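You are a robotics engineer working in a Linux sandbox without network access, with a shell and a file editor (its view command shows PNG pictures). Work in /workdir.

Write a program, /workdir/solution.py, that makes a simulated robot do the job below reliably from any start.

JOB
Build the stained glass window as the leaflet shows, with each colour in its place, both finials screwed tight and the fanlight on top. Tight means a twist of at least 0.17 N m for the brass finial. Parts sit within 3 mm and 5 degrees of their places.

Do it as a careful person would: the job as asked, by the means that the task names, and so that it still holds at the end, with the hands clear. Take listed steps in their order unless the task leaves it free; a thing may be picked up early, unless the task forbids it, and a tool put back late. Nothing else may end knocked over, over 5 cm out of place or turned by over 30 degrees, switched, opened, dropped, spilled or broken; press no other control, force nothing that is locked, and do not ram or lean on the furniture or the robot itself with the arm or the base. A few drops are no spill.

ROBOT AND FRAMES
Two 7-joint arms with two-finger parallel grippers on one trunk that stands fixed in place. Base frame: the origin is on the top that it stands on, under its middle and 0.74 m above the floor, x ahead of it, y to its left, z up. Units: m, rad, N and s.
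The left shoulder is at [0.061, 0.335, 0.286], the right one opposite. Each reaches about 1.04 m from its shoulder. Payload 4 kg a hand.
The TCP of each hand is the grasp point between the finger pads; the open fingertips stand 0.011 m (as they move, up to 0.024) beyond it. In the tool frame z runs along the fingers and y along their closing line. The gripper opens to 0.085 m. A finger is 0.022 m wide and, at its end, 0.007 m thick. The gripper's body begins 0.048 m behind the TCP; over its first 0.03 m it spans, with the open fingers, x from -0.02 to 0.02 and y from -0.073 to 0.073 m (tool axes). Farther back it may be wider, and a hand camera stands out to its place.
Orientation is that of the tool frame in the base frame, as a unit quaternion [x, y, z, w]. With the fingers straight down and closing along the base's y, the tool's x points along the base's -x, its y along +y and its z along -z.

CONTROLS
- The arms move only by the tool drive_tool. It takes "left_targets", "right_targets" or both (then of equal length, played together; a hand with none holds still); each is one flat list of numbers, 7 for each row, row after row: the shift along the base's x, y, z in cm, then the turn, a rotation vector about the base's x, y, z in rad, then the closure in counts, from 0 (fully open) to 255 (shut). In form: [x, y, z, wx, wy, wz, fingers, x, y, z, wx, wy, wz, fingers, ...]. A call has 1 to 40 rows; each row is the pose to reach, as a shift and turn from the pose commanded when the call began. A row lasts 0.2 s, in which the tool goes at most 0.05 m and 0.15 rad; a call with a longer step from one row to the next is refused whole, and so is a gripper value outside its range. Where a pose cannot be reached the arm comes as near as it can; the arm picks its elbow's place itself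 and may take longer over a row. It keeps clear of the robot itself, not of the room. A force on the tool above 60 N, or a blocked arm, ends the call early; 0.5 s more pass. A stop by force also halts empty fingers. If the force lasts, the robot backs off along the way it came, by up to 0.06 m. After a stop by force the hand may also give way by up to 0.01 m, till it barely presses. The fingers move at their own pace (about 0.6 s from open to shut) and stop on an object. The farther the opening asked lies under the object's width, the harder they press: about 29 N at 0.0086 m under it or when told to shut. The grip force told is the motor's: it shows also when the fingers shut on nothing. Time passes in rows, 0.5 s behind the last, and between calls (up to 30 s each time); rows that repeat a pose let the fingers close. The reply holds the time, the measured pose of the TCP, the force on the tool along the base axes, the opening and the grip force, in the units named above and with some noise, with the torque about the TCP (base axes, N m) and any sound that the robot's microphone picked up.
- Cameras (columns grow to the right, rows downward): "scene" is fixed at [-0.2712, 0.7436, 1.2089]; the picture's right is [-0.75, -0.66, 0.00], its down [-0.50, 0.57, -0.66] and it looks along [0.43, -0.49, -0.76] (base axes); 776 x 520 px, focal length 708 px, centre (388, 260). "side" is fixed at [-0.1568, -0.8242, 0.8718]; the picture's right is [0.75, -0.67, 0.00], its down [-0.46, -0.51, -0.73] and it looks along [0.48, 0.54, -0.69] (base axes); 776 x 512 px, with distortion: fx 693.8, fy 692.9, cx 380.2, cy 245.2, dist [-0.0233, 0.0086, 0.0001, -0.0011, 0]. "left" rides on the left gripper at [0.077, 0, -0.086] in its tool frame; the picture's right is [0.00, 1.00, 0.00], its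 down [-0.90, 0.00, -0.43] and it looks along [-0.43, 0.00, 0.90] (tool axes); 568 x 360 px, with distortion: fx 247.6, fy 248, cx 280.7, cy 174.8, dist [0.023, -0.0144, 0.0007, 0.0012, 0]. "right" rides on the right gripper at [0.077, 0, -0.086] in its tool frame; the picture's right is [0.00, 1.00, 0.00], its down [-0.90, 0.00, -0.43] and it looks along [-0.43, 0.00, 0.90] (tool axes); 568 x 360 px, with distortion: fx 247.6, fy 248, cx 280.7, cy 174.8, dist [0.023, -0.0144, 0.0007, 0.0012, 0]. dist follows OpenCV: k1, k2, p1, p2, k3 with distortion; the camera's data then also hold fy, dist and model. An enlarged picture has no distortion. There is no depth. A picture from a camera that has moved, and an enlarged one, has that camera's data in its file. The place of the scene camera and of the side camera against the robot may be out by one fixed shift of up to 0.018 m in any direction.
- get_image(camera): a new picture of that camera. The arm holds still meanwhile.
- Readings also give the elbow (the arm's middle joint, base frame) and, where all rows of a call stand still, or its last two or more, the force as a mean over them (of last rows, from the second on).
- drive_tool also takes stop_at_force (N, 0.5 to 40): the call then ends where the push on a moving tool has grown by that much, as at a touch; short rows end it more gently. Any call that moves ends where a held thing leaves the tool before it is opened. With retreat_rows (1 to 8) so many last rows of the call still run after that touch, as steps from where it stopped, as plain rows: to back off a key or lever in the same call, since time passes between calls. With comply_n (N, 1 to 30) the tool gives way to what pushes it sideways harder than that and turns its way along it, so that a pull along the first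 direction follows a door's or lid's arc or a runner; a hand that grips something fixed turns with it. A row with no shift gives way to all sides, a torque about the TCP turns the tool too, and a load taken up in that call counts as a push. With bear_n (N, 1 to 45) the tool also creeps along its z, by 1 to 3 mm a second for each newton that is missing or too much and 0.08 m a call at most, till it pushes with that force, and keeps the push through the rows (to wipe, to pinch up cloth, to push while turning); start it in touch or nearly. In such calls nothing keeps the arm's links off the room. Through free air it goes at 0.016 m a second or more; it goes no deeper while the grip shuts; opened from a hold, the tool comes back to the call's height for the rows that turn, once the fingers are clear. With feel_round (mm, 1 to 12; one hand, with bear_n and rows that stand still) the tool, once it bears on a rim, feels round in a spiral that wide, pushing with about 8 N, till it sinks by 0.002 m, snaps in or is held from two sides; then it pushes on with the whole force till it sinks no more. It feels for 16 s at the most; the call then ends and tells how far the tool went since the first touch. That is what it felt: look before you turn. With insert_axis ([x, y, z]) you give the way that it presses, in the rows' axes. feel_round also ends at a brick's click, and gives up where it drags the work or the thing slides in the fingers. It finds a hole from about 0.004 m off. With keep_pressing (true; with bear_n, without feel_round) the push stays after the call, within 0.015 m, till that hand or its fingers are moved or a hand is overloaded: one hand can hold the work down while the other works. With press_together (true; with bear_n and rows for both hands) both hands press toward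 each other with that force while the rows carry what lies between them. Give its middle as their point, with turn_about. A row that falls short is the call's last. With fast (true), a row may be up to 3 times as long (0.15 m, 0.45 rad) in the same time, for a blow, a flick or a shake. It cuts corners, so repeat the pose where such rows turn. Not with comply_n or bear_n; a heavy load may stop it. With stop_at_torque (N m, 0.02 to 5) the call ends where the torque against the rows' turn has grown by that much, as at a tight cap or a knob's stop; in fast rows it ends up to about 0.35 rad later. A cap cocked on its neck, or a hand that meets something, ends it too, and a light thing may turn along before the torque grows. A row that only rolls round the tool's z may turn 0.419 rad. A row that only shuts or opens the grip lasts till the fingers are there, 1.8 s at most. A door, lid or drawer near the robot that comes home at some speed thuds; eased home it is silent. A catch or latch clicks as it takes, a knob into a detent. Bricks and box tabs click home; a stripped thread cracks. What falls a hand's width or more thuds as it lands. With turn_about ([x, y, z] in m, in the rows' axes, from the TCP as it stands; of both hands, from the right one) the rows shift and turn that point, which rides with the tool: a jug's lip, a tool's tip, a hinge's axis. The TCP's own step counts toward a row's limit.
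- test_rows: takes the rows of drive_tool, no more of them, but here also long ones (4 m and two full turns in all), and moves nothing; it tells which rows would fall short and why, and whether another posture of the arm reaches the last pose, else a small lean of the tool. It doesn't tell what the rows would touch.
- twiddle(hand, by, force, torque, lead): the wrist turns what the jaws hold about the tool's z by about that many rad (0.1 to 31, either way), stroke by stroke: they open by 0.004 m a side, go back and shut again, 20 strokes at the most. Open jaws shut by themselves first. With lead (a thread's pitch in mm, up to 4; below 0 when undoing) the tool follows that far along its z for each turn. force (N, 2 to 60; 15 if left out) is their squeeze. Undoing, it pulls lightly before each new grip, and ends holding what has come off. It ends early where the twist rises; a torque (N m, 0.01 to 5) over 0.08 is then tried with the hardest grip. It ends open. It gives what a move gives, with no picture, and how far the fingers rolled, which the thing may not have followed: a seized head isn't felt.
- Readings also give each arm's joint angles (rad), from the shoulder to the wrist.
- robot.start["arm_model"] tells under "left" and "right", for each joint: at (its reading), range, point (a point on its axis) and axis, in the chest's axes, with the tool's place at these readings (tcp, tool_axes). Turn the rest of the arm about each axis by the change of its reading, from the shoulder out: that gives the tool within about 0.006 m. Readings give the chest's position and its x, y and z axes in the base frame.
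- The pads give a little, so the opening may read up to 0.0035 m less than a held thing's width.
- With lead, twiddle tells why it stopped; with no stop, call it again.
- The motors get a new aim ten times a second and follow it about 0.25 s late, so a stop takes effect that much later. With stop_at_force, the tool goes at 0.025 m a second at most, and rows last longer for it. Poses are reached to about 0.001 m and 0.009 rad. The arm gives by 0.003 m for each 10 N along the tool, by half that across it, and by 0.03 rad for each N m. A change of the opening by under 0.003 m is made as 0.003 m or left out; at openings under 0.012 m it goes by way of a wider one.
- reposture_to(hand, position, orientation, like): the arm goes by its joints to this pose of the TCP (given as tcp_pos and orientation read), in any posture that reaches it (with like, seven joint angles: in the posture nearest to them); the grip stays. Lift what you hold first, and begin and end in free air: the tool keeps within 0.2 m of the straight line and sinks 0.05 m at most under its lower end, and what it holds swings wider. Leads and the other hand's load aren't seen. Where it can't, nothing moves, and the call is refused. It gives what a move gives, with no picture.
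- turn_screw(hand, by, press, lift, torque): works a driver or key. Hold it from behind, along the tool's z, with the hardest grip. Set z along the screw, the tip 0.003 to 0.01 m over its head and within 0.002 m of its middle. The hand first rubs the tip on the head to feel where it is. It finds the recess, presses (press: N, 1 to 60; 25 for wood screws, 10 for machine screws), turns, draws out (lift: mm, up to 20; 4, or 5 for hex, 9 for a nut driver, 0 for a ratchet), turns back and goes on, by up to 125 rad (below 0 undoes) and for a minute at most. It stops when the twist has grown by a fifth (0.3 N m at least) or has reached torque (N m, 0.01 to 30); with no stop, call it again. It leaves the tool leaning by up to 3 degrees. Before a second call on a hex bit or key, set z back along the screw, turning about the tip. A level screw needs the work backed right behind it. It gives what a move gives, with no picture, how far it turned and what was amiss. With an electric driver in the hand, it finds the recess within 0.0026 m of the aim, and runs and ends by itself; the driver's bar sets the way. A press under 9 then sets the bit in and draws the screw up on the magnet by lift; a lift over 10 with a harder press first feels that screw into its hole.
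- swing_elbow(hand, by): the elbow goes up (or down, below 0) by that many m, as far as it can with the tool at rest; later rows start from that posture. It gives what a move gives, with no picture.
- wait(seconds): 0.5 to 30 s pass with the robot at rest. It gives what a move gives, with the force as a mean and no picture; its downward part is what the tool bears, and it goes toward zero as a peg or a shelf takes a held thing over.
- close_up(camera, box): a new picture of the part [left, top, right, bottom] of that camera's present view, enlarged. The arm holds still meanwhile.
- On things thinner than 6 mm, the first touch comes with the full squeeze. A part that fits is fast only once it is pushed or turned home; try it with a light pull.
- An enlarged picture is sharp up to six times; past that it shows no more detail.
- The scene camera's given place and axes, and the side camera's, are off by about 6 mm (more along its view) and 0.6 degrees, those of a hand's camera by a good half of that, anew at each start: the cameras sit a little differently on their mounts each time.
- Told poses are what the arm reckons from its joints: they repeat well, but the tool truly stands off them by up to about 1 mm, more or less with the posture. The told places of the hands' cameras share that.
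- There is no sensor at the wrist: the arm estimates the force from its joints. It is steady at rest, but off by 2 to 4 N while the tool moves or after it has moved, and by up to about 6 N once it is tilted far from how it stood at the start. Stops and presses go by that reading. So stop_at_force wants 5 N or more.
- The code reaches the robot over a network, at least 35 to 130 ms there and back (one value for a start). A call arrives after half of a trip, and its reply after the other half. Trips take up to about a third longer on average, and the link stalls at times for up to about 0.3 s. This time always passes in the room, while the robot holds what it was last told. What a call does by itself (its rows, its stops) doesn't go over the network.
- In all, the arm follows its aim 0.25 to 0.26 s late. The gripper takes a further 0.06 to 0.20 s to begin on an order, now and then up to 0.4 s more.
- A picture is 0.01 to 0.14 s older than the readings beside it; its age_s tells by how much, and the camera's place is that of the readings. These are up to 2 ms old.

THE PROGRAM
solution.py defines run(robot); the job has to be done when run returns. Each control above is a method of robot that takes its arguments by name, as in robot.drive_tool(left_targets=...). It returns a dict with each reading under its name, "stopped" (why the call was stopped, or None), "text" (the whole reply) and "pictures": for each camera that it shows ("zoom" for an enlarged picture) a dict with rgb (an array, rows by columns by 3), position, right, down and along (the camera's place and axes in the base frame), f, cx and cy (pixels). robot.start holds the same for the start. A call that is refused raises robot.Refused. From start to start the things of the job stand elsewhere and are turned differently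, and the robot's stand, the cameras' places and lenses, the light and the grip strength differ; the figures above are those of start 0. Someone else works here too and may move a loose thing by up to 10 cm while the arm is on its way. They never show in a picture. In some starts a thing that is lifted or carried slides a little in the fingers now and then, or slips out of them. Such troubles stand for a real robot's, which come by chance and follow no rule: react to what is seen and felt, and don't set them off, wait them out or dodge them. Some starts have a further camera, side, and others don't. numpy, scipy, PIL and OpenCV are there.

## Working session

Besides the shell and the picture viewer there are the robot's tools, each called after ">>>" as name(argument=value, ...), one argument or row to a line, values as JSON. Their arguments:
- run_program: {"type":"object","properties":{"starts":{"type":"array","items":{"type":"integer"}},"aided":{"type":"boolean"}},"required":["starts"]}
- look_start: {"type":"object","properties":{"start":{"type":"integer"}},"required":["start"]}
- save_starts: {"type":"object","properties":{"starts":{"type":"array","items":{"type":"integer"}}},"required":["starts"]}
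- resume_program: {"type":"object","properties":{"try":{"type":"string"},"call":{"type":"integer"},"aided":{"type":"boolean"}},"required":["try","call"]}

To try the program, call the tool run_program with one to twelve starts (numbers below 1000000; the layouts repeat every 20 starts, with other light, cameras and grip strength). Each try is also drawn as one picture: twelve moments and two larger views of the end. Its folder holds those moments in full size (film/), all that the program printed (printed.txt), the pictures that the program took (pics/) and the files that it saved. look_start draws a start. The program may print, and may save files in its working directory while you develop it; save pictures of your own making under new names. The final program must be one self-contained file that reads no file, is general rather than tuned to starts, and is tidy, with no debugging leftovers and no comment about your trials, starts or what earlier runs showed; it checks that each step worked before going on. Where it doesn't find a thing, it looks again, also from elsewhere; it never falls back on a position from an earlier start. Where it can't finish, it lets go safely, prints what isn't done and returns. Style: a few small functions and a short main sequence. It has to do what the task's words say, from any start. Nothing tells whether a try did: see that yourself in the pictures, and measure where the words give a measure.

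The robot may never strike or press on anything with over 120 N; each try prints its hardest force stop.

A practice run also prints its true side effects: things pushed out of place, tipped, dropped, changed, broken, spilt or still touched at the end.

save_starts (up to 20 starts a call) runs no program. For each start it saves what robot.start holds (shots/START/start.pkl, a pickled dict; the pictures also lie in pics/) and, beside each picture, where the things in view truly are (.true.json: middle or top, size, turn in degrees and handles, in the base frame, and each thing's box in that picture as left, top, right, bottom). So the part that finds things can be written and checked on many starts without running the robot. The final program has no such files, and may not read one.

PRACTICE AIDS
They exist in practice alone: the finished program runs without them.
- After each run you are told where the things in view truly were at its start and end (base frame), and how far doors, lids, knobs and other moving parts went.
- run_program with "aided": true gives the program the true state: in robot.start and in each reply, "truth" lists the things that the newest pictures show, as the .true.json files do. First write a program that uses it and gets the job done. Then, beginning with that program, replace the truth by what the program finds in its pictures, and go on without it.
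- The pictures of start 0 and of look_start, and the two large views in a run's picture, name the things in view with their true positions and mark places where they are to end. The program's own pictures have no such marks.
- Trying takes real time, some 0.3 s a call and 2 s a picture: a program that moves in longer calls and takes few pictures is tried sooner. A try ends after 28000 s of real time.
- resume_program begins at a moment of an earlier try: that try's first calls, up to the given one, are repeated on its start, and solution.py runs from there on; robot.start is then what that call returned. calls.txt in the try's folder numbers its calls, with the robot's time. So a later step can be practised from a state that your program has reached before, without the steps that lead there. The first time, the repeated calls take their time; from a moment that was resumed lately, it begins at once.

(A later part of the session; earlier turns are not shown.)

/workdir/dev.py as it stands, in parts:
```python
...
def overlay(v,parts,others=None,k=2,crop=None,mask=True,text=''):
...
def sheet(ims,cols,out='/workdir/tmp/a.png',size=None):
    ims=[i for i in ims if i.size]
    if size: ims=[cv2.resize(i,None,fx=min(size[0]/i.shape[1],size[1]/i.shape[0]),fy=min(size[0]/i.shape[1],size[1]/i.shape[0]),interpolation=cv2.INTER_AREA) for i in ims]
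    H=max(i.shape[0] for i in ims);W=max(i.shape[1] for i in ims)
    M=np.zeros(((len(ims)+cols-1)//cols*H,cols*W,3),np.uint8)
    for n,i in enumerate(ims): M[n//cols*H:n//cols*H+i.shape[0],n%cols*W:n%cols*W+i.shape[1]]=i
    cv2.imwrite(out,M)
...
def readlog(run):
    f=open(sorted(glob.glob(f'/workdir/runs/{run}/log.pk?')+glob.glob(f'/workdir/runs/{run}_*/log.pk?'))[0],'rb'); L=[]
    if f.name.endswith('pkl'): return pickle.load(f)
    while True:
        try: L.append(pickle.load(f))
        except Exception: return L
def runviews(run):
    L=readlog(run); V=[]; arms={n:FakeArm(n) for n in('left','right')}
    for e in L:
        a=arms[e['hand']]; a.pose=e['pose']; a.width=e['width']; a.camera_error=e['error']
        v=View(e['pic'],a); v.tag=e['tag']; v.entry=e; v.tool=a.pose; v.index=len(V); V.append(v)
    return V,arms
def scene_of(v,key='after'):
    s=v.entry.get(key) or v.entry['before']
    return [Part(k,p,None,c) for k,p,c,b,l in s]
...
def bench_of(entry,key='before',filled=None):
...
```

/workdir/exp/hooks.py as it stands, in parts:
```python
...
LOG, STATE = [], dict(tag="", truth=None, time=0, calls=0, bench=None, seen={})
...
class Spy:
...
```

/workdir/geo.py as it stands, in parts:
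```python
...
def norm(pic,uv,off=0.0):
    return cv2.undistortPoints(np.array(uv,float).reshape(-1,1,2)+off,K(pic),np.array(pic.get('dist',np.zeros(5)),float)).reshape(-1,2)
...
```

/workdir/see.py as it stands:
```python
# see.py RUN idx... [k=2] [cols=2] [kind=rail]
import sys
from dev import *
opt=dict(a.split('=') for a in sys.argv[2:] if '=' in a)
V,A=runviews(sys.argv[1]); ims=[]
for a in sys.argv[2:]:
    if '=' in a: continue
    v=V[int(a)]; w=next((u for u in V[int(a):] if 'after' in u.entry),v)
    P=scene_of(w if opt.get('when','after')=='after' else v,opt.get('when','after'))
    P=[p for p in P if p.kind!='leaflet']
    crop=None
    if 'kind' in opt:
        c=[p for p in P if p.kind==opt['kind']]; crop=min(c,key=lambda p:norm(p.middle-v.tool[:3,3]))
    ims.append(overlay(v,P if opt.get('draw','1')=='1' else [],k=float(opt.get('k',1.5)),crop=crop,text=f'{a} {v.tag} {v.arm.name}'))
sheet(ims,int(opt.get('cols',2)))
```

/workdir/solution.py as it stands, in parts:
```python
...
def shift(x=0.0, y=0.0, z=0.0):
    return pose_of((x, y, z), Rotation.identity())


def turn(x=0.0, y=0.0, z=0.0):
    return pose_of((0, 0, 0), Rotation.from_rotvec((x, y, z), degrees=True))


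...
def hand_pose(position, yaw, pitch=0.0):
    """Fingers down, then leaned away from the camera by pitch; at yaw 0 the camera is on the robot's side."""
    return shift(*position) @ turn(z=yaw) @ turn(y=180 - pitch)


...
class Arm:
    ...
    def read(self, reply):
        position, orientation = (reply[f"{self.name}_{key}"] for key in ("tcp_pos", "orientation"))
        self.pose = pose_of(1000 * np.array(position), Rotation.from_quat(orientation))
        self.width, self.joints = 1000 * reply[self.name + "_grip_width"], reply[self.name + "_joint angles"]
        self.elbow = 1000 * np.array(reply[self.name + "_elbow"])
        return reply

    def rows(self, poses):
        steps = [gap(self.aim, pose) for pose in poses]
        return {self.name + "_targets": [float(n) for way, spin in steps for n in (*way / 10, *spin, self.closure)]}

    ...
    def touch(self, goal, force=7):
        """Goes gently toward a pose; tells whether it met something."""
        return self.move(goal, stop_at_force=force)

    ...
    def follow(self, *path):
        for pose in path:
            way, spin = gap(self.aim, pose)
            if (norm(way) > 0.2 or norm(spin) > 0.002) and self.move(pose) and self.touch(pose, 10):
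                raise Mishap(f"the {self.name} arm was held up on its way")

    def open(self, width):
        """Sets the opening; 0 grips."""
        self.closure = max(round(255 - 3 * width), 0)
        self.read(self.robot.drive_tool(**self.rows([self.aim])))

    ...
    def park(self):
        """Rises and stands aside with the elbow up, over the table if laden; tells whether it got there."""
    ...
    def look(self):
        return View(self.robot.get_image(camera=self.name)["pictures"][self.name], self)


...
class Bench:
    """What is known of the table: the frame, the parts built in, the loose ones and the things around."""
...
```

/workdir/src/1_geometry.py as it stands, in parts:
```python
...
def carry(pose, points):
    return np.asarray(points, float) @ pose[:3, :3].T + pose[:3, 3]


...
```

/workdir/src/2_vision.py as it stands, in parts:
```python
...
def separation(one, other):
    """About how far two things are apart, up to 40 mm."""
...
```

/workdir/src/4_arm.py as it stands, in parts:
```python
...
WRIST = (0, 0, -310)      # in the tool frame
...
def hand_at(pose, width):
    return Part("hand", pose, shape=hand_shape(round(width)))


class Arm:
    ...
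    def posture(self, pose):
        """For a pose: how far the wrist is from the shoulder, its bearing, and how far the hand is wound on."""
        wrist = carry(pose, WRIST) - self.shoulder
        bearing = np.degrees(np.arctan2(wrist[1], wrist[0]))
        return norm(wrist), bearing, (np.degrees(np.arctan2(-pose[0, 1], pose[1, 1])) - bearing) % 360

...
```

View /workdir/tmp/a.png

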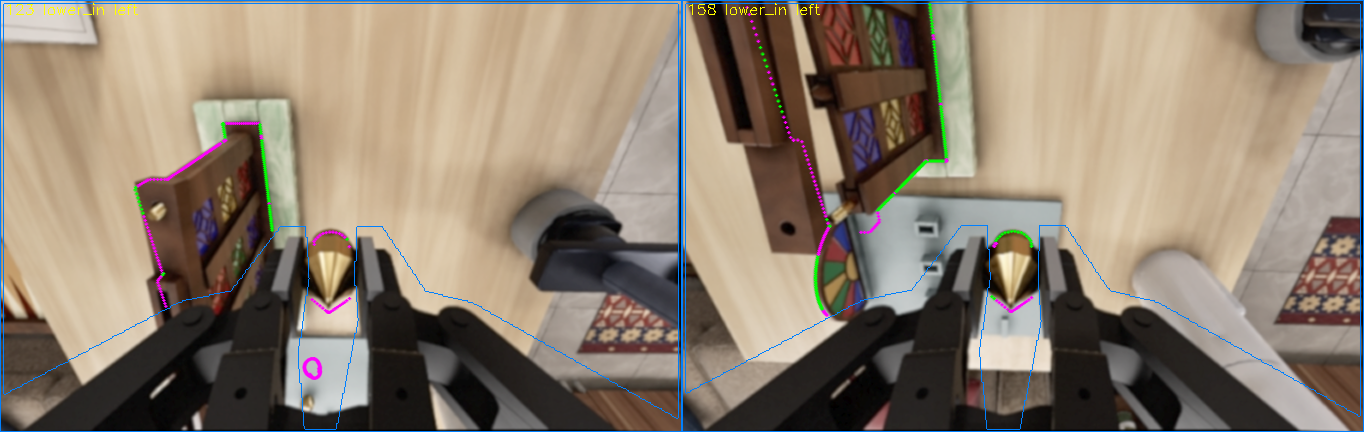

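```bash
cd /workdir && W=180 ./pr 031_start70 'unreachable\|posture' | sed -n '/==== place rail/,/#1390/p' | grep -v 'up \[.*\] 0\.[0-9]* *$' | cut -c1-170 | head -90; ./py see.py 031_start70 111 112 124 135 k=1.2 cols=2 when=before
```

```text
#642 t=730 ==== place rail [  0. 180.]
#657 t=753 inspected rail q 0.96 moved [ 0.4 -0.1 -1. ] turned 0 0 up [0.   0.01 1.  ]  pics 103 105
#658 t=753 pick left rail [380. 430.  28.] build approach [-0.  0. -1.] cam [ 1. -0. -0.] goal [385.  20. 180.]
#664 t=762 picked w=23.9 off plan [-0.   -0.02  0.17]
#670 t=768    frame q 0.89 moved [ 0.1  -0.    0.    0.19] pic 106
#670 t=768    held q 0.63 moved [ 0.04 -0.24 -0.64 -0.   -0.    0.  ] 
#672 t=772     drive_tool stopped in row 2 (left hand): the force on the tool changed by as much []
#673 t=774    sounded [ 0.   -0.    0.57]
#675 t=776     drive_tool stopped in row 2 (left hand): the force on the tool changed by as much []
#678 t=779     drive_tool stopped in row 1 (left hand): the force on the tool changed by as much []
#681 t=783     drive_tool stopped in row 2 (left hand): the force on the tool changed by as much []
#681 t=783    in [-0.36 -1.21  0.3 ]
#687 t=787    frame q 0.87 moved [ 0.49 -0.    0.    0.05] pic 107
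#687 t=787    filled q 0.9 
#687 t=787 ==== place finial [-125.  194.]
#693 t=799     swing_elbow  ['left hand out of reach, approached as far as the arm can: row 1']
#695 t=802     swing_elbow  ['left hand out of reach, approached as far as the arm can: row 1']
#702 t=806     swing_elbow  ['left hand out of reach, approached as far as the arm can: row 1']
#703 t=806 inspected finial q 0.88 moved [2.8 2.8 2.5] turned 10 179 up [-0.57  0.82  0.04]  pics 108 110
#1061 t=981     swing_elbow  ['right hand out of reach, approached as far as the arm can: row 1']
#1070 t=987 inspected finial q 0.88 moved [ 0.3 -0.8 -1.1] turned 3 179 up [-0.58  0.81 -0.01]  pics 108 113
#1085 t=1012 inspected finial q 0.91 moved [ 0.1 -0.  -0. ] turned 1 0 up [-0.59  0.81 -0.03]  pics 108 116
#1120 t=1012 pick left finial [272. 336.  21.] set down approach [-0.18  0.25 -0.95] cam [ 0.54 -0.78 -0.31] goal [515.  83.  12.]
#1125 t=1035     drive_tool stopped in row 1 (left hand): the force on the tool changed by as much []
#1128 t=1037 picked w=23.9 off plan [-0.    0.51 -0.36]
#1128 t=1037 set down finial [514.51  83.34  12.29 -90.     0.     0.  ]
#1133 t=1044     swing_elbow  ['left hand out of reach, approached as far as the arm can: row 1']
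#1135 t=1049     drive_tool stopped in row 2 (left hand): the force on the tool changed by as much []
#1138 t=1053 ==== place finial [-125.  194.]
#1149 t=1063     swing_elbow  ['left hand out of reach, approached as far as the arm can: row 1']
#1156 t=1066 inspected finial q 0.97 moved [ 0.7  0.7 -0.3] turned 3 0 up [0.   1.   0.05]  pics 117 119
#1163 t=1066 pick left finial [514. 104.  13.] set down approach [ 0.02 -0.67 -0.75] cam [ 0.02 -0.74  0.67] goal [265.  77.   0.]
#1168 t=1075     drive_tool stopped in row 1 (left hand): the force on the tool changed by as much []
#1171 t=1078 picked w=24.3 off plan [0.   1.51 0.97]
#1171 t=1078 set down finial [264.59  76.91   0.21   0.     0.     0.  ]
#1179 t=1089     drive_tool stopped in row 2 (left hand): the force on the tool changed by as much []
#1182 t=1092 ==== place finial [-125.  194.]
#1193 t=1098 inspected finial q 0.95 moved [-0.   0.8 -0.2] turned 1 0 up [-0.   -0.01  1.  ]  pics 120 122
#1194 t=1098 pick left finial [264.  77.  20.] build approach [-0.    0.01 -1.  ] cam [ 0.   -1.   -0.01] goal [ 389. -105.  194.]
#1200 t=1106 picked w=23.9 off plan [0.   0.69 0.07]
#1204 t=1109    frame q 0.77 moved [-0.76 -0.74 -0.06  0.1 ] pic 123
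#1204 t=1109    held q 0.18 moved [ 0.19 -0.23 -2.76 -0.55 -0.01 -0.01] 
#1206 t=1112     drive_tool stopped in row 2 (left hand): the force on the tool changed by as much []
#1207 t=1113    sounded [-0.01  0.   -2.2 ]
#1209 t=1115     drive_tool stopped in row 1 (left hand): the force on the tool changed by as much []
#1209 t=1115    in [-0.73 -0.56  2.01]
#1210 t=1176     twiddle  ['fingers rolled: 15.184', '[0.3877, -0.1076, 0.2271]']
#1211 t=1238     twiddle the twist at the wrist rose to the torque asked for ['fingers rolled: 10.996', '[0.3879, -0.1082, 0.2253]']
#1212 t=1251     twiddle the twist at the wrist rose to the torque asked for ['fingers rolled: 0.227', '[0.3879, -0.1083, 0.2252]']
#1212 t=1251    screwed True
#1218 t=1256    frame q 0.95 moved [-0.84 -0.26  0.01  0.36] pic 124
#1218 t=1256    filled q 0.66 
#1218 t=1256 ==== place finial [125. 194.]
#1252 t=1274 inspected finial q 0.15 moved [0. 0. 0.] turned 0 0 up [ 0.26 -0.96  0.13]  pics 125 127
the finial is not where it was
#1316 t=1347 survey: frame [383.86  17.03   2.01] leaflet [ 531.93 -411.15    1.08] 2 loose of 2 pic 145
#1316 t=1347 ==== place finial [125. 194.]
#1329 t=1370 inspected finial q 0.95 moved [ 0.6 -0.5 -2.8] turned 26 176 up [-0.25 -0.95 -0.2 ]  pics 146 148
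#1340 t=1378 inspected finial q 0.92 moved [ 0.3 -0.5  2.5] turned 19 1 up [-0.22 -0.97  0.12]  pics 146 151
#1351 t=1386 inspected finial q 0.95 moved [-0.1  0.  -0.1] turned 1 178 up [-0.22 -0.97  0.1 ]  pics 146 154
#1352 t=1386 pick left finial [331. 364.  22.] set down approach [ 0.17  0.59 -0.79] cam [0.22 0.75 0.62] goal [512.  82.   0.]
#1357 t=1394     drive_tool stopped in row 1 (left hand): the force on the tool changed by as much []
#1360 t=1396 picked w=25.1 off plan [0.   0.5  0.42]
#1360 t=1396 set down finial [511.68  81.54   0.38   0.     0.     0.  ]
#1368 t=1410     drive_tool stopped in row 2 (left hand): the force on the tool changed by as much []
#1371 t=1413 ==== place finial [125. 194.]
#1382 t=1419 inspected finial q 1.0 moved [ 0.8  0.2 -0.8] turned 1 0 up [-0.   -0.01  1.  ]  pics 155 157
#1383 t=1419 pick left finial [513.  82.  20.] build approach [ 0.    0.01 -1.  ] cam [-0.   -1.   -0.01] goal [379. 142. 194.]
#1389 t=1428 picked w=24.7 off plan [0.   0.54 0.32]
#1394 t=1433    frame q 0.87 moved [ 0.51  0.08  0.02 -0.07] pic 158
#1394 t=1433    held q 0.17 moved [ 0.15 -0.07 -1.54  0.01 -0.   -0.  ] 
#1396 t=1436     drive_tool stopped in row 1 (left hand): the force on the tool changed by as much []
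#1397 t=1437     drive_tool stopped in row 1 (left hand): the force on the tool changed by as much []
#1398 t=1439    sounded [ -0.07  -0.14 -23.24]
#1400 t=1441     drive_tool stopped in row 1 (left hand): the force on the tool changed by as much []
#1400 t=1441    in [ 0.99 -0.13  1.09]
#1401 t=1464     twiddle the grip shut on nothing ['heard: thud', 'fingers rolled: 2.967', '[0.3816, 0.1422, 0.2462]']
#1401 t=1464    screwed False
the finial does not sit in its place
#1468 t=1537 survey: frame [383.84  16.83   1.98] leaflet [ 531.93 -411.15    1.08] 2 loose of 2 pic 176
#1468 t=1537 ==== place finial [125. 194.]
no finial is found within reach
#1530 t=1631 survey: frame [383.9   16.92   1.87] leaflet [ 531.93 -411.15    1.08] 2 loose of 2 pic 194
#1530 t=1631 ==== place finial [125. 194.]
no finial is found within reach
#1592 t=1719 survey: frame [384.18  16.82   1.89] leaflet [ 531.93 -411.15    1.08] 2 loose of 2 pic 212
#1592 t=1719 ==== place finial [125. 194.]
no finial is found within reach
#1654 t=1808 survey: frame [383.62  17.39   1.82] leaflet [ 531.93 -411.15    1.08] 2 loose of 2 pic 230
#1654 t=1808 ==== place finial [125. 194.]
```

View /workdir/tmp/a.png

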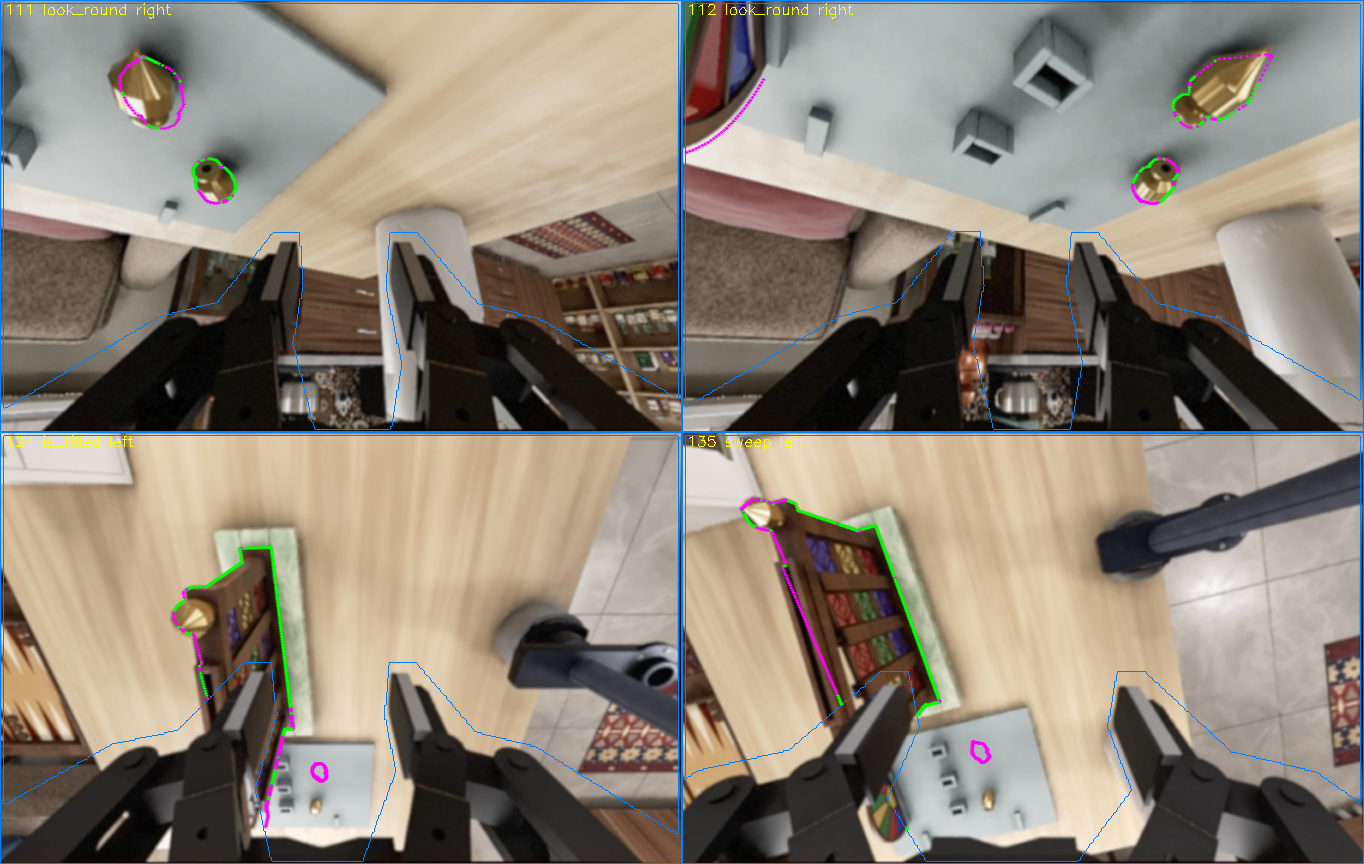

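```bash
cd /workdir && cat > tmp/t64.py <<'E'
from dev import *
L=readlog('031_start70')
for i in range(107,124):
    e=L[i]; b=bench_of(e,'before'); h=hand_at(e['pose'],e['width']); a=next(a for a in b.arms if a.name==e['hand'])
    print(i,e['call'],e['hand'],e['pose'][:3,3].round(),'z',e['pose'][:3,2],'x',e['pose'][:3,0],'wrist',carry(e['pose'],WRIST).round(),'sep',min(separation(h,t) for t in [b.frame,*b.built]).round(),np.round(a.posture(e['pose'])))
V,A=runviews('031_start70')
ims=[overlay(V[i],[p for p in scene_of(V[i],'before') if p.kind in('frame','rail')],k=1.2,text=str(i)) for i in (107,117,118,120,121,123)]
sheet(ims,2)
E
./py tmp/t64.py; ls runs/031_start70/film; sed -n '1040,1072p' runs/031_start70/calls.txt | grep -v test_rows | tr '\n' ';'; grep 'posture' runs/031_start70/printed.txt | sed -n '/#69[0-9]/,/#1200/p' | cut -c1-220 | head -14
```

```text
107 687 left [285.  18. 260.] z [ 0.01  0.   -1.  ] x [-0.01 -1.   -0.  ] wrist [284.  17. 570.] sep 40.0 [481. -55. 145.]
00_0s.png
01_50s.png
02_109s.png
03_213s.png
04_329s.png
05_506s.png
06_809s.png
07_1001s.png
08_1238s.png
09_1568s.png
10_1944s.png
11_2353s.png
1052 966.2 s drive_tool;1054 968.3 s drive_tool;1055 970.6 s drive_tool;1056 972.2 s drive_tool;1057 973.8 s drive_tool;1058 975.5 s drive_tool;1059 977.6 s drive_tool;1060 979.0 s drive_tool;1061 980.8 s swing_elbow;1062 980.9 s get_image;1064 982.7 s drive_tool;1065 984.5 s drive_tool;1066 986.0 s drive_tool;1067 986.0 s get_image;1069 987.3 s drive_tool;1070 987.4 s get_image;1071 992.3 s drive_tool;1072 1001.3 s reposture_to;#693 t=799     posture swing_elbow left [-1.7   0.84 -1.49  2.52  0.52  0.46  1.06] [  9.  636.  569.9] -> [-1.44  0.4  -0.87  2.53 -0.66  0.54  2.42] [ 73.1 487.9 676.1] tcp moved [ 0.  -0.3  0.2]
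#695 t=802     posture swing_elbow left [-1.67  0.9  -0.55  2.16 -0.43  0.81  2.58] [ 21.8 654.8 551.1] -> [-1.41  0.81 -0.19  2.17 -0.69  0.96  2.88] [102.9 629.7 577. ] tcp moved [ 0.9 -0.5  0.5]
#702 t=806     posture swing_elbow left [-1.83  0.95 -0.55  2.4  -0.34  0.61  2.69] [-34.8 657.  534. ] -> [-1.61  0.86 -0.24  2.42 -0.63  0.73  3.05] [ 42.  647.  561.9] tcp moved [-0.1 -0.3  0.6]
#1061 t=981     posture swing_elbow right [ 0.56  0.87 -0.63  1.64 -0.3   0.53 -1.64] [ 333.1 -164.   559. ] -> [ 0.76  0.79 -0.3   1.65 -0.73  0.64 -1.31] [ 279.8 -130.   584. ] tcp moved [-0.5 -0.3 -0.1]
#1133 t=1044     posture swing_elbow left [ 0.34  0.75 -0.65  1.11  0.64  1.69  0.65] [331.  241.1 594.9] -> [ 0.48  0.69 -0.33  1.12  0.46  1.61  0.77] [299.  212.1 611.1] tcp moved [0.1 0.3 0.5]
#1149 t=1063     posture swing_elbow left [-0.75  0.72 -0.66  2.06 -0.55  0.72  2.22] [257.9 523.  604. ] -> [-0.46  0.62 -0.23  2.07 -0.84  0.9   2.51] [276.  443.  628.8] tcp moved [-0.2 -0.1  0.5]
#1439 t=1508     posture reposture_to left [-2.41 -0.71 -2.07  0.64 -0.97  2.02  1.56] [258. 133. 601.] -> [-0.83  0.15  0.07  1.3  -0.01  1.69  0.9 ] [ 99.1 380.1 701.8] tcp moved [-225.2  601.     0.2]
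#1716 t=1902     posture reposture_to right [-2.54 -0.8  -2.24  0.36 -1.    2.05  1.33] [ 302.1 -144.1  576. ] -> [-0.81  0.15  0.09  1.3  -0.01  1.69  0.89] [ 100.2 -379.9  701.9] tcp moved [-250.7 -635.9    0. ]
#1902 t=2172     posture reposture_to right [-2.23 -0.62 -1.83  0.95 -0.93  1.94  1.58] [ 203.2 -122.8  623.1] -> [-0.81  0.15  0.09  1.3  -0.01  1.69  0.9 ] [  99.8 -381.   702.2] tcp moved [-196.7 -558.5    0.3]
#1964 t=2263     posture reposture_to right [-2.28 -0.71 -1.87  0.75 -1.01  1.88  1.01] [ 230.9 -107.8  600.1] -> [-0.83  0.15  0.07  1.3  -0.01  1.7   0.9 ] [ 100.1 -382.1  702. ] tcp moved [-248.3 -610.2   -0.5]Traceback (most recent call last):
  File "/workdir/tmp/t64.py", line 5, in <module>
    print(i,e['call'],e['hand'],e['pose'][:3,3].round(),'z',e['pose'][:3,2],'x',e['pose'][:3,0],'wrist',carry(e['pose'],WRIST).round(),'sep',min(separation(h,t) for t in [b.frame,*b.built]).round(),np.round(a.posture(e['pose'])))
                                                                                                                                             ^^^^^^^^^^^^^^^^^^^^^^^^^^^^^^^^^^^^^^^^^^^^^^^^^^^^^^
AttributeError: 'float' object has no attribute 'round'
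```

View /workdir/tmp/a.png

```text
The path /workdir/tmp/a.png does not exist. Please provide a valid path.
```

```bash
cd /workdir && sed -i 's/min(separation(h,t) for t in \[b.frame,\*b.built\]).round()/round(min(separation(h,t) for t in [b.frame,*b.built]))/' tmp/t64.py && ./py tmp/t64.py
```

```text
107 687 left [285.  18. 260.] z [ 0.01  0.   -1.  ] x [-0.01 -1.   -0.  ] wrist [284.  17. 570.] sep 40 [481. -55. 145.]
108 696 left [298. 458.  87.] z [ 0.43 -0.68 -0.59] x [ 0.32 -0.5   0.8 ] wrist [164. 668. 271.] sep 40 [349.  73.  50.]
109 699 left [241. 379. 135.] z [ 0.43 -0.68 -0.59] x [ 0.32 -0.5   0.8 ] wrist [107. 590. 319.] sep 40 [261.  80.  43.]
110 703 left [233. 393.  72.] z [ 0.43 -0.68 -0.59] x [ 0.32 -0.5   0.8 ] wrist [ 99. 603. 256.] sep 40 [273.  82.  40.]
111 1062 right [241. 227. 111.] z [-0.36  0.49 -0.79] x [ 0.47 -0.64 -0.61] wrist [353.  74. 356.] sep 26 [508.  54.  72.]
112 1067 right [386. 335. 111.] z [-0.36  0.49 -0.79] x [ 0.47 -0.64 -0.61] wrist [498. 182. 356.] sep 40 [681.  50.  76.]
113 1070 right [303. 293.  91.] z [-0.36  0.49 -0.79] x [ 0.47 -0.64 -0.61] wrist [415. 140. 336.] sep 6 [595.  53.  73.]
114 1079 left [221. 253. 124.] z [-0.19  0.27 -0.94] x [ 0.55 -0.77 -0.33] wrist [281. 169. 417.] sep 37 [305. -37. 163.]
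115 1082 left [367. 356. 125.] z [-0.2   0.27 -0.94] x [ 0.55 -0.77 -0.33] wrist [428. 273. 417.] sep 40 [394. -10. 135.]
116 1085 left [289. 312. 101.] z [-0.19  0.27 -0.94] x [ 0.55 -0.77 -0.33] wrist [349. 228. 393.] sep 30 [326. -20. 146.]
117 1150 left [424. 220. 132.] z [-0.   -0.71 -0.71] x [-0.   -0.71  0.71] wrist [424. 439. 352.] sep 30 [383.  16.  74.]
118 1153 left [604. 180.  93.] z [-0.   -0.7  -0.71] x [-0.   -0.71  0.7 ] wrist [604. 398. 313.] sep 40 [548.   7.  83.]
119 1156 left [514. 164.  76.] z [ 0.   -0.71 -0.71] x [-0.   -0.71  0.71] wrist [513. 383. 295.] sep 40 [454.   6.  84.]
120 1187 left [174.  76. 124.] z [ 0.  0. -1.] x [ 0. -1. -0.] wrist [172.  75. 434.] sep 40 [319. -67. 157.]
121 1190 left [265.  16. 124.] z [-0.  0. -1.] x [-0. -1. -0.] wrist [265.  14. 434.] sep 39 [408. -57. 147.]
122 1193 left [264.  76.  99.] z [ 0.  0. -1.] x [ 0. -1. -0.] wrist [263.  76. 409.] sep 30 [351. -52. 142.]
123 1204 left [ 289. -108.  263.] z [-0.  0. -1.] x [ 0.02 -1.   -0.  ] wrist [ 289. -110.  573.] sep 40 [576. -63. 154.]
```

View /workdir/tmp/a.png

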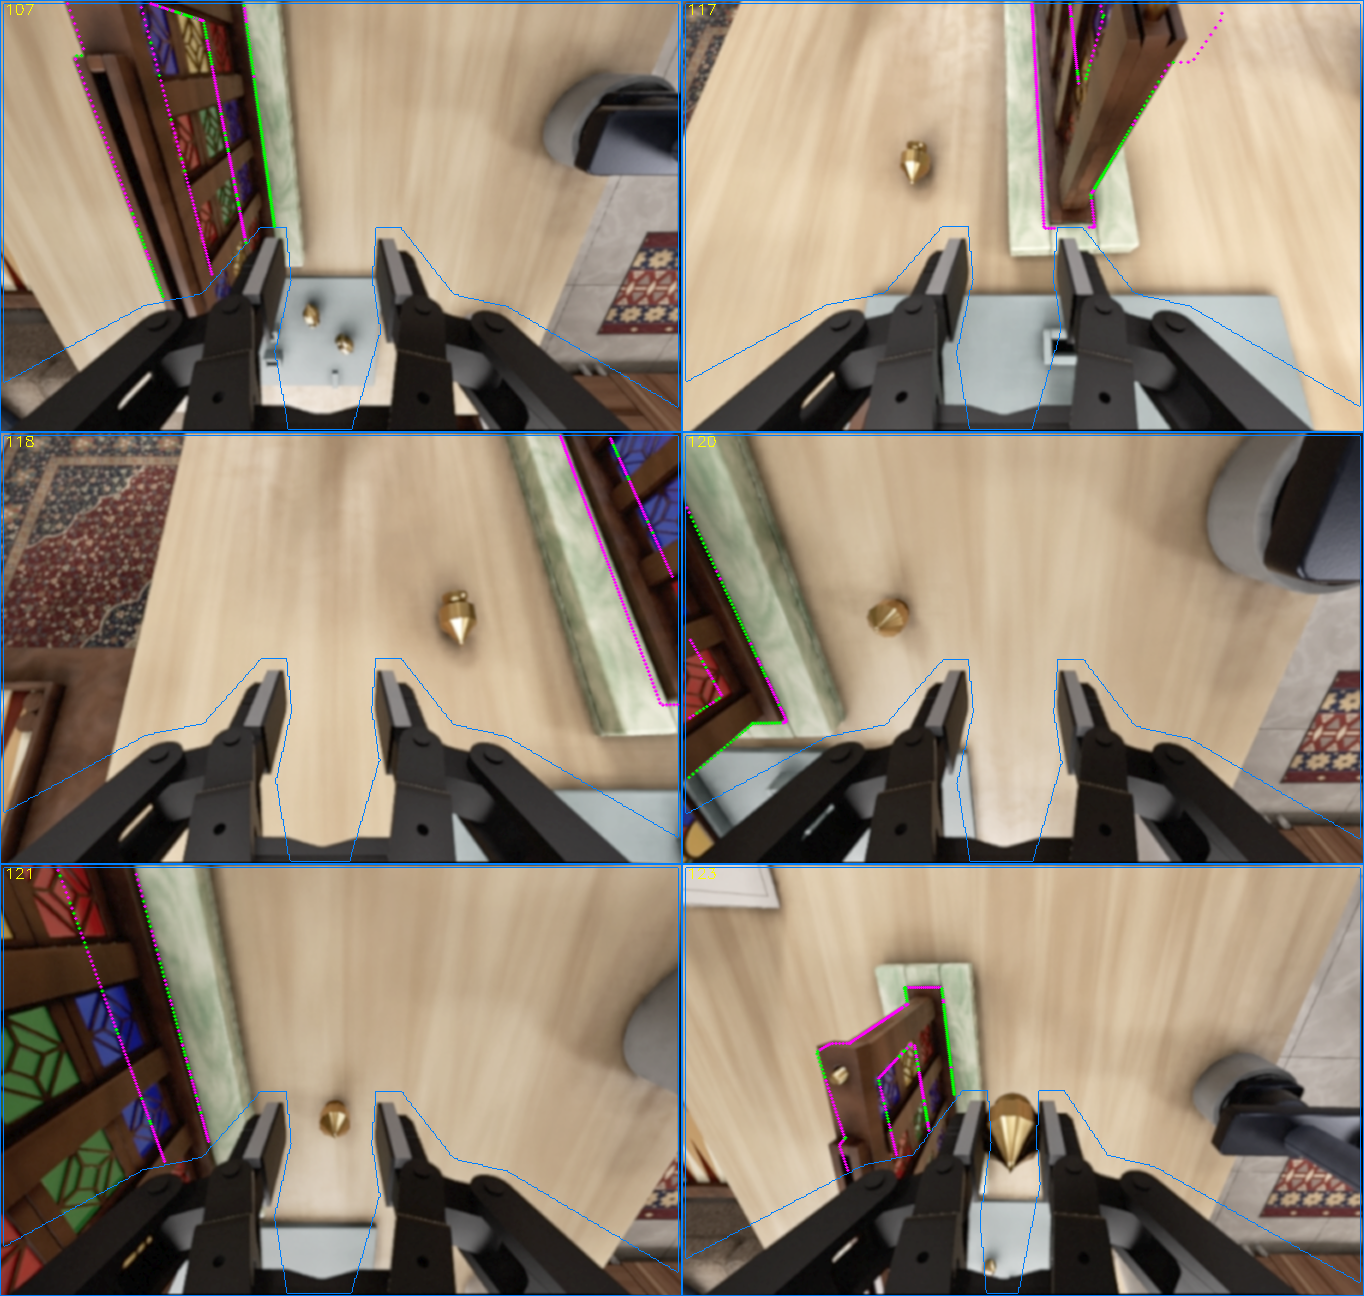

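View /workdir/runs/031_start70/film/07_1001s.png

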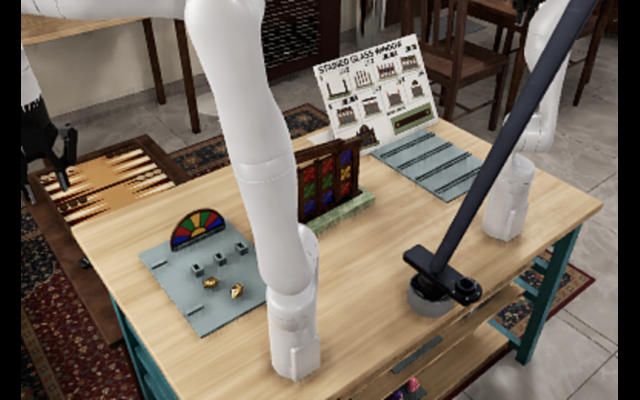

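```bash
cd /workdir && cat > tmp/t65.py <<'E'
from dev import *
import os
yaw=lambda T:np.degrees(np.arctan2(T[1,0],T[0,0]))
S=[];I=[];PS=[];PI=[]
for d in sorted(glob.glob('runs/02[5789]_*')+glob.glob('runs/031_*')):
    L=readlog(os.path.basename(d)); e=next(e for e in L if e['tag']=='look_round')
    bars=[p for k,p,*_ in e['before'] if k=='bar']; c=np.array([p[:2,3] for p in bars]); v=np.linalg.svd(c-c.mean(0))[2][0]; v*=np.sign(v[1]); row=np.degrees(np.arctan2(-v[0],v[1]))
    s=[yaw(p)-row for p in bars]; S+=s
    ins=[]
    for f in L:
        if f['tag']=='look_round' and 'after' in f:
            tip=carry(f['pose'],(0,0,82))
            for k,p,*_ in f['after']:
                if k=='bar' and p[2,2]>.98 and p[1,3]>190 and norm(p[:2,3]-tip[:2])<10: ins.append(yaw(p)-row)
                if k=='pane' and p[2,2]>.98 and p[1,3]<-250 and norm(p[:2,3]-tip[:2])<20: PI.append(yaw(p))
    PS+=[yaw(p) for k,p,*_ in e['before'] if k=='pane']
    I+=ins; print(d[5:],round(row,1),np.round(s,1),np.round(ins,1))
for n,x in (('survey',S),('inspect',I),('pane survey',PS),('pane inspect',PI)): print(n,np.std(x).round(2),np.percentile(np.abs(x),[50,90,99,100]))
E
./py tmp/t65.py
```

```text
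025_start30 0.2 [ 3.4 -0.9 -3. ] [-0.3 -0.3 -0.2]
025_start32 0.1 [ 0.6 -2.6 -1.5] [-0.7 -1.   0.7]
025_start34 0.4 [ 1.6 -1.  -2.6] [-0.6 -0.1  1.1]
025_start35 0.2 [ 2.  -3.  -0.8] [ 0.3  0.3 -1.6]
025_start37 0.0 [-2.7  0.7 -0.9] [1.2 1.5 0. ]
025_start38 0.2 [ 1.9 -3.9 -1.8] [-0.6  0.5 -0.2]
027_start41 0.2 [-0.5 -1.1  0.6] [-0.2 -1.8 -5.7]
027_start47 0.1 [ 0.  -2.3  0. ] [-0.7 -0.1 -1.5]
027_start51 0.3 [-2.5 -1.2 -4. ] [3.8 2.4 1.1 0.5]
027_start53 0.2 [-0.4 -1.8 -1.5] [-0.4  0.5  0.4]
027_start56 -0.0 [-0.9 -1.9 -1.3] [-0.3  1.   1. ]
027_start59 0.2 [ 0.2  0.2 -0.5] [-0.5  0.3 -0.1]
028_start41 0.3 [-0.9 -0.5 -0.4] [-2.   0.1 -3.8]
028_start42 0.1 [-2.7  0.6  0.3] [ 0.4 -1.5 -0.9]
028_start44 0.4 [ 0.8 -2.8 -1.5] [-0.5  1.6  0.7]
028_start47 0.0 [ 0.1 -1.1  0.1] [-2.4 -1.  -1.4]
028_start53 0.2 [ 0.7 -1.  -0.1] [-1.5 -0.1 -1.6]
028_start56 0.1 [-0.4 -2.2 -1.3] [ 0.8  0.8 -0.6]
029_start60 0.2 [ 1.5  0.2 -1. ] [-2.6 -0.5  0.1]
029_start61 -0.1 [0.4 0.  0.7] [-0.9 -0.2 -0.3]
029_start62 0.3 [ 1.4 -2.6 -0.1] [-1.8  0.5  1.4]
029_start63 0.2 [-2.2  0.3 -0.7] [0.1 0.  0.1]
029_start64 0.1 [ 1.7 -0.1 -1.4] [-2.4  0.  -0. ]
029_start65 0.3 [ 2.8 -0.7 -3.4] [ 0.1 -5.8 -2.1]
031_start66 0.0 [-0.5 -1.9 -1.6] [-1.4  5.4  0.2]
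031_start67 0.0 [ 2.4  1.9 -0.5] [ 0.8 -1.6 -2.1]
031_start68 0.1 [ 2.5 -1.  -3.6] [-1.9 -1.5 -2.3]
031_start69 0.4 [ 0.4 -3.5 -1.7] [-5.]
031_start70 0.3 [ 2.7 -2.2 -2.3] [-1.7 -2.4  0.9]
031_start71 0.7 [-0.8 -4.5 -1.6] [ 1.6  0.8 -0.3]
survey 1.66 [1.26 2.85 4.05 4.55]
inspect 1.65 [0.79 2.39 5.75 5.84]
pane survey 0.74 [0.4  1.29 2.29 3.39]
pane inspect 0.77 [0.28 1.17 2.96 4.61]
```

```bash
cd /workdir && cat > exp/jam.py <<'E'
def run(robot):
    spy = Spy(robot); bench = Bench(spy); arm = bench.arms[0]
    for a in bench.arms: a.park()
    def bars():
        arm.look()
        return sorted(([*(1000 * np.array(t["centre"])), t["yaw"]] for t in STATE["truth"] if "bar" in t["name"]), key=lambda b: b[1])
    arm.follow(hand_pose((390, 250, 330), 90)); arm.open(40)
    try:
        for err, wiggle, dx in ((0, 0, 0), (3, 0, 0), (-3, 0, 0), (5, 0, 0), (-5, 0, 0), (-5, 0, 1.5), (5, 0, -1.5), (7, 0, 0), (-7, 0, 0), (7, 1, 0), (-7, 1, 0), (0, 0, 2.5), (0, 0, -2.5)):
            B = np.array(bars()); x, y, z, yaw = B[0]
            hand = hand_pose((x + dx, y, 171), yaw + 180 + err)
            arm.follow(shift(z=60) @ hand, hand); arm.open(0)
            if wiggle: arm.follow(hand @ turn(z=2), hand @ turn(z=-2), hand)
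            r = arm.read(spy.drive_tool(**arm.rows([shift(z=6) @ hand] * 3))); arm.aim = shift(z=6) @ hand
            A = np.array(bars())
            print("err", err, "wiggle", wiggle, "dx", dx, "dz", (A - B)[:, 2] if len(A) == len(B) else A, "dyaw", (A - B)[:, 3] if len(A) == len(B) else "", "dxy", (A - B)[1, :2] if len(A) == len(B) else "")
            arm.touch(shift(z=-1) @ hand); arm.open(40); arm.follow(shift(z=70) @ hand)
    except Exception: traceback.print_exc(file=__import__("sys").stdout)
E
cat src/*.py exp/hooks.py exp/jam.py > solution.py
```

```text
(no output)
```

>>> run_program(
  starts=[69,63],
  aided=true,
)

```text
start 69: the program ran to its end; ended at 121 s after 129 calls; force stops 0; side effects: none; picture: runs/032_start69/film.png
truly, at the start (base frame, m): orosi window frame middle [0.38, 0.02, 0.103], turned -90.0 degrees; grooved bar middle [0.39, 0.37, 0.102], turned -90.0 degrees; grooved bar middle [0.39, 0.31, 0.102], turned -90.0 degrees; grooved bar middle [0.39, 0.25, 0.102], turned -90.0 degrees; red pane middle [0.405, -0.42, 0.033], turned -90.0 degrees; blue pane middle [0.405, -0.5, 0.033], turned -90.0 degrees; blue pane middle [0.48, -0.5, 0.033], turned -90.0 degrees; red pane middle [0.48, -0.34, 0.033], turned -90.0 degrees; yellow pane middle [0.33, -0.34, 0.033], turned -90.0 degrees; green pane middle [0.255, -0.42, 0.033], turned -90.0 degrees; green pane middle [0.33, -0.42, 0.033], turned -90.0 degrees; yellow pane middle [0.48, -0.42, 0.033], turned -90.0 degrees; blue pane middle [0.405, -0.34, 0.033], turned -90.0 degrees; red pane middle [0.255, -0.34, 0.033], turned -90.0 degrees; red pane middle [0.33, -0.5, 0.033], turned -90.0 degrees; blue pane middle [0.255, -0.5, 0.033], turned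 -90.0 degrees
truly, at the end (base frame, m): orosi window frame middle [0.38, 0.02, 0.103], turned -90.0 degrees; grooved bar middle [0.387, 0.365, 0.102], turned -87.0 degrees; grooved bar middle [0.39, 0.296, 0.102], turned -87.0 degrees; grooved bar middle [0.392, 0.24, 0.102], turned -88.0 degrees; red pane middle [0.405, -0.42, 0.033], turned -90.0 degrees; blue pane middle [0.405, -0.5, 0.033], turned -90.0 degrees; blue pane middle [0.48, -0.5, 0.033], turned -90.0 degrees; red pane middle [0.48, -0.34, 0.033], turned -90.0 degrees; yellow pane middle [0.33, -0.34, 0.033], turned -90.0 degrees; green pane middle [0.255, -0.42, 0.033], turned -90.0 degrees; green pane middle [0.33, -0.42, 0.033], turned -90.0 degrees; yellow pane middle [0.48, -0.42, 0.033], turned -90.0 degrees; blue pane middle [0.405, -0.34, 0.033], turned -90.0 degrees; red pane middle [0.255, -0.34, 0.033], turned -90.0 degrees; red pane middle [0.33, -0.5, 0.033], turned -90.0 degrees; blue pane middle [0.255, -0.5, 0.033], turned -90.0 degrees
err 0 wiggle 0 dx 0 dz [5. 0. 0.] dyaw [0. 0. 0.] dxy [0. 0.]
err 3 wiggle 0 dx 0 dz [6. 0. 0.] dyaw [3. 0. 0.] dxy [0. 0.]
err -3 wiggle 0 dx 0 dz [5. 0. 0.] dyaw [-3.  0.  0.] dxy [0. 0.]
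err 5 wiggle 0 dx 0 dz [4. 2. 1.] dyaw [4. 1. 1.] dxy [0. 1.]
err -5 wiggle 0 dx 0 dz [6. 0. 0.] dyaw [-5.  0.  0.] dxy [0. 0.]
err -5 wiggle 0 dx 1.5 dz [4. 2. 1.] dyaw [-3. -3. -3.] dxy [3. 4.]
#58 t=64     drive_tool stopped in row 1 (left hand): the force on the tool changed by as much []
err 5 wiggle 0 dx -1.5 dz [4. 2. 1.] dyaw [4. 1. 0.] dxy [-1.  1.]
err 7 wiggle 0 dx 0 dz [4. 1. 1.] dyaw [5. 5. 5.] dxy [-1. -1.]
#76 t=78     drive_tool stopped in row 1 (left hand): the force on the tool changed by as much []
err -7 wiggle 0 dx 0 dz [5. 0. 0.] dyaw [-6.  0.  0.] dxy [-1.  1.]
#85 t=86     drive_tool stopped in row 1 (left hand): the force on the tool changed by as much []
err 7 wiggle 1 dx 0 dz [4. 0. 0.] dyaw [6. 3. 3.] dxy [-3.  1.]
#97 t=96     drive_tool stopped in row 1 (left hand): the force on the tool changed by as much []
err -7 wiggle 1 dx 0 dz [6. 0. 0.] dyaw [-6. -3. -3.] dxy [ 2. -7.]
err 0 wiggle 0 dx 2.5 dz [5. 0. 0.] dyaw [1. 0. 0.] dxy [0. 0.]
err 0 wiggle 0 dx -2.5 dz [5. 0. 0.] dyaw [1. 0. 0.] dxy [0. 0.]

start 63: the program ran to its end; ended at 124 s after 129 calls; force stops 0; side effects: none; picture: runs/032_start63/film.png
truly, at the start (base frame, m): orosi window frame middle [0.38, 0.02, 0.103], turned -90.0 degrees; grooved bar middle [0.39, 0.37, 0.102], turned -90.0 degrees; grooved bar middle [0.39, 0.31, 0.102], turned -90.0 degrees; grooved bar middle [0.39, 0.25, 0.102], turned -90.0 degrees; red pane middle [0.405, -0.42, 0.033], turned -90.0 degrees; blue pane middle [0.405, -0.5, 0.033], turned -90.0 degrees; blue pane middle [0.48, -0.5, 0.033], turned -90.0 degrees; red pane middle [0.48, -0.34, 0.033], turned -90.0 degrees; yellow pane middle [0.33, -0.34, 0.033], turned -90.0 degrees; green pane middle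 [0.255, -0.42, 0.033], turned -90.0 degrees; green pane middle [0.33, -0.42, 0.033], turned -90.0 degrees; yellow pane middle [0.48, -0.42, 0.033], turned -90.0 degrees; blue pane middle [0.405, -0.34, 0.033], turned -90.0 degrees; red pane middle [0.255, -0.34, 0.033], turned -90.0 degrees; red pane middle [0.33, -0.5, 0.033], turned -90.0 degrees; blue pane middle [0.254, -0.5, 0.033], turned -90.0 degrees
truly, at the end (base frame, m): orosi window frame middle [0.38, 0.02, 0.103], turned -90.0 degrees; grooved bar middle [0.385, 0.373, 0.102], turned -87.0 degrees; grooved bar middle [0.388, 0.313, 0.102], turned -87.0 degrees; grooved bar middle [0.39, 0.253, 0.102], turned -90.0 degrees; red pane middle [0.405, -0.42, 0.033], turned -90.0 degrees; blue pane middle [0.405, -0.5, 0.033], turned -90.0 degrees; blue pane middle [0.48, -0.5, 0.033], turned -90.0 degrees; red pane middle [0.48, -0.34, 0.033], turned -90.0 degrees; yellow pane middle [0.33, -0.34, 0.033], turned -90.0 degrees; green pane middle [0.255, -0.42, 0.033], turned -90.0 degrees; green pane middle [0.33, -0.42, 0.033], turned -90.0 degrees; yellow pane middle [0.48, -0.42, 0.033], turned -90.0 degrees; blue pane middle [0.405, -0.34, 0.033], turned -90.0 degrees; red pane middle [0.255, -0.34, 0.033], turned -90.0 degrees; red pane middle [0.33, -0.5, 0.033], turned -90.0 degrees; blue pane middle [0.254, -0.5, 0.033], turned -90.0 degrees
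err 0 wiggle 0 dx 0 dz [5. 0. 0.] dyaw [0. 0. 0.] dxy [0. 0.]
err 3 wiggle 0 dx 0 dz [6. 0. 0.] dyaw [3. 0. 0.] dxy [0. 0.]
err -3 wiggle 0 dx 0 dz [5. 0. 0.] dyaw [-3.  0.  0.] dxy [0. 0.]
err 5 wiggle 0 dx 0 dz [4. 3. 1.] dyaw [4. 1. 1.] dxy [0. 8.]
err -5 wiggle 0 dx 0 dz [6. 0. 0.] dyaw [-5.  0.  0.] dxy [0. 0.]
err -5 wiggle 0 dx 1.5 dz [4. 2. 1.] dyaw [-4. -3. -3.] dxy [4. 0.]
#58 t=64     drive_tool stopped in row 1 (left hand): the force on the tool changed by as much []
err 5 wiggle 0 dx -1.5 dz [5. 0. 0.] dyaw [5. 0. 0.] dxy [0. 0.]
#67 t=72     drive_tool stopped in row 1 (left hand): the force on the tool changed by as much []
err 7 wiggle 0 dx 0 dz [4. 0. 0.] dyaw [6. 6. 6.] dxy [-8. -1.]
err -7 wiggle 0 dx 0 dz [5. 0. 0.] dyaw [-7.  0.  0.] dxy [-1.  0.]
#85 t=87     drive_tool stopped in row 1 (left hand): the force on the tool changed by as much []
err 7 wiggle 1 dx 0 dz [6. 0. 0.] dyaw [7. 0. 0.] dxy [-1.  1.]
err -7 wiggle 1 dx 0 dz [5. 0. 0.] dyaw [-7. -1. -1.] dxy [1. 0.]
err 0 wiggle 0 dx 2.5 dz [5. 0. 0.] dyaw [0. 0. 0.] dxy [1. 0.]
err 0 wiggle 0 dx -2.5 dz [5. 0. 0.] dyaw [0. 0. 0.] dxy [0. 0.]
#127 t=122     drive_tool stopped in row 1 (left hand): the force on the tool changed by as much []
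```

```bash
cd /workdir && W=160 ./pr 032 'force on the tool\|posture'
```

```text
--- /workdir/runs/032_start63
err 0 wiggle 0 dx 0 dz [5. 0. 0.] dyaw [0. 0. 0.] dxy [0. 0.]
err 3 wiggle 0 dx 0 dz [6. 0. 0.] dyaw [3. 0. 0.] dxy [0. 0.]
err -3 wiggle 0 dx 0 dz [5. 0. 0.] dyaw [-3.  0.  0.] dxy [0. 0.]
err 5 wiggle 0 dx 0 dz [4. 3. 1.] dyaw [4. 1. 1.] dxy [0. 8.]
err -5 wiggle 0 dx 0 dz [6. 0. 0.] dyaw [-5.  0.  0.] dxy [0. 0.]
err -5 wiggle 0 dx 1.5 dz [4. 2. 1.] dyaw [-4. -3. -3.] dxy [4. 0.]
err 5 wiggle 0 dx -1.5 dz [5. 0. 0.] dyaw [5. 0. 0.] dxy [0. 0.]
err 7 wiggle 0 dx 0 dz [4. 0. 0.] dyaw [6. 6. 6.] dxy [-8. -1.]
err -7 wiggle 0 dx 0 dz [5. 0. 0.] dyaw [-7.  0.  0.] dxy [-1.  0.]
err 7 wiggle 1 dx 0 dz [6. 0. 0.] dyaw [7. 0. 0.] dxy [-1.  1.]
err -7 wiggle 1 dx 0 dz [5. 0. 0.] dyaw [-7. -1. -1.] dxy [1. 0.]
err 0 wiggle 0 dx 2.5 dz [5. 0. 0.] dyaw [0. 0. 0.] dxy [1. 0.]
err 0 wiggle 0 dx -2.5 dz [5. 0. 0.] dyaw [0. 0. 0.] dxy [0. 0.]
--- /workdir/runs/032_start69
err 0 wiggle 0 dx 0 dz [5. 0. 0.] dyaw [0. 0. 0.] dxy [0. 0.]
err 3 wiggle 0 dx 0 dz [6. 0. 0.] dyaw [3. 0. 0.] dxy [0. 0.]
err -3 wiggle 0 dx 0 dz [5. 0. 0.] dyaw [-3.  0.  0.] dxy [0. 0.]
err 5 wiggle 0 dx 0 dz [4. 2. 1.] dyaw [4. 1. 1.] dxy [0. 1.]
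err -5 wiggle 0 dx 0 dz [6. 0. 0.] dyaw [-5.  0.  0.] dxy [0. 0.]
err -5 wiggle 0 dx 1.5 dz [4. 2. 1.] dyaw [-3. -3. -3.] dxy [3. 4.]
err 5 wiggle 0 dx -1.5 dz [4. 2. 1.] dyaw [4. 1. 0.] dxy [-1.  1.]
err 7 wiggle 0 dx 0 dz [4. 1. 1.] dyaw [5. 5. 5.] dxy [-1. -1.]
err -7 wiggle 0 dx 0 dz [5. 0. 0.] dyaw [-6.  0.  0.] dxy [-1.  1.]
err 7 wiggle 1 dx 0 dz [4. 0. 0.] dyaw [6. 3. 3.] dxy [-3.  1.]
err -7 wiggle 1 dx 0 dz [6. 0. 0.] dyaw [-6. -3. -3.] dxy [ 2. -7.]
err 0 wiggle 0 dx 2.5 dz [5. 0. 0.] dyaw [1. 0. 0.] dxy [0. 0.]
err 0 wiggle 0 dx -2.5 dz [5. 0. 0.] dyaw [1. 0. 0.] dxy [0. 0.]
```

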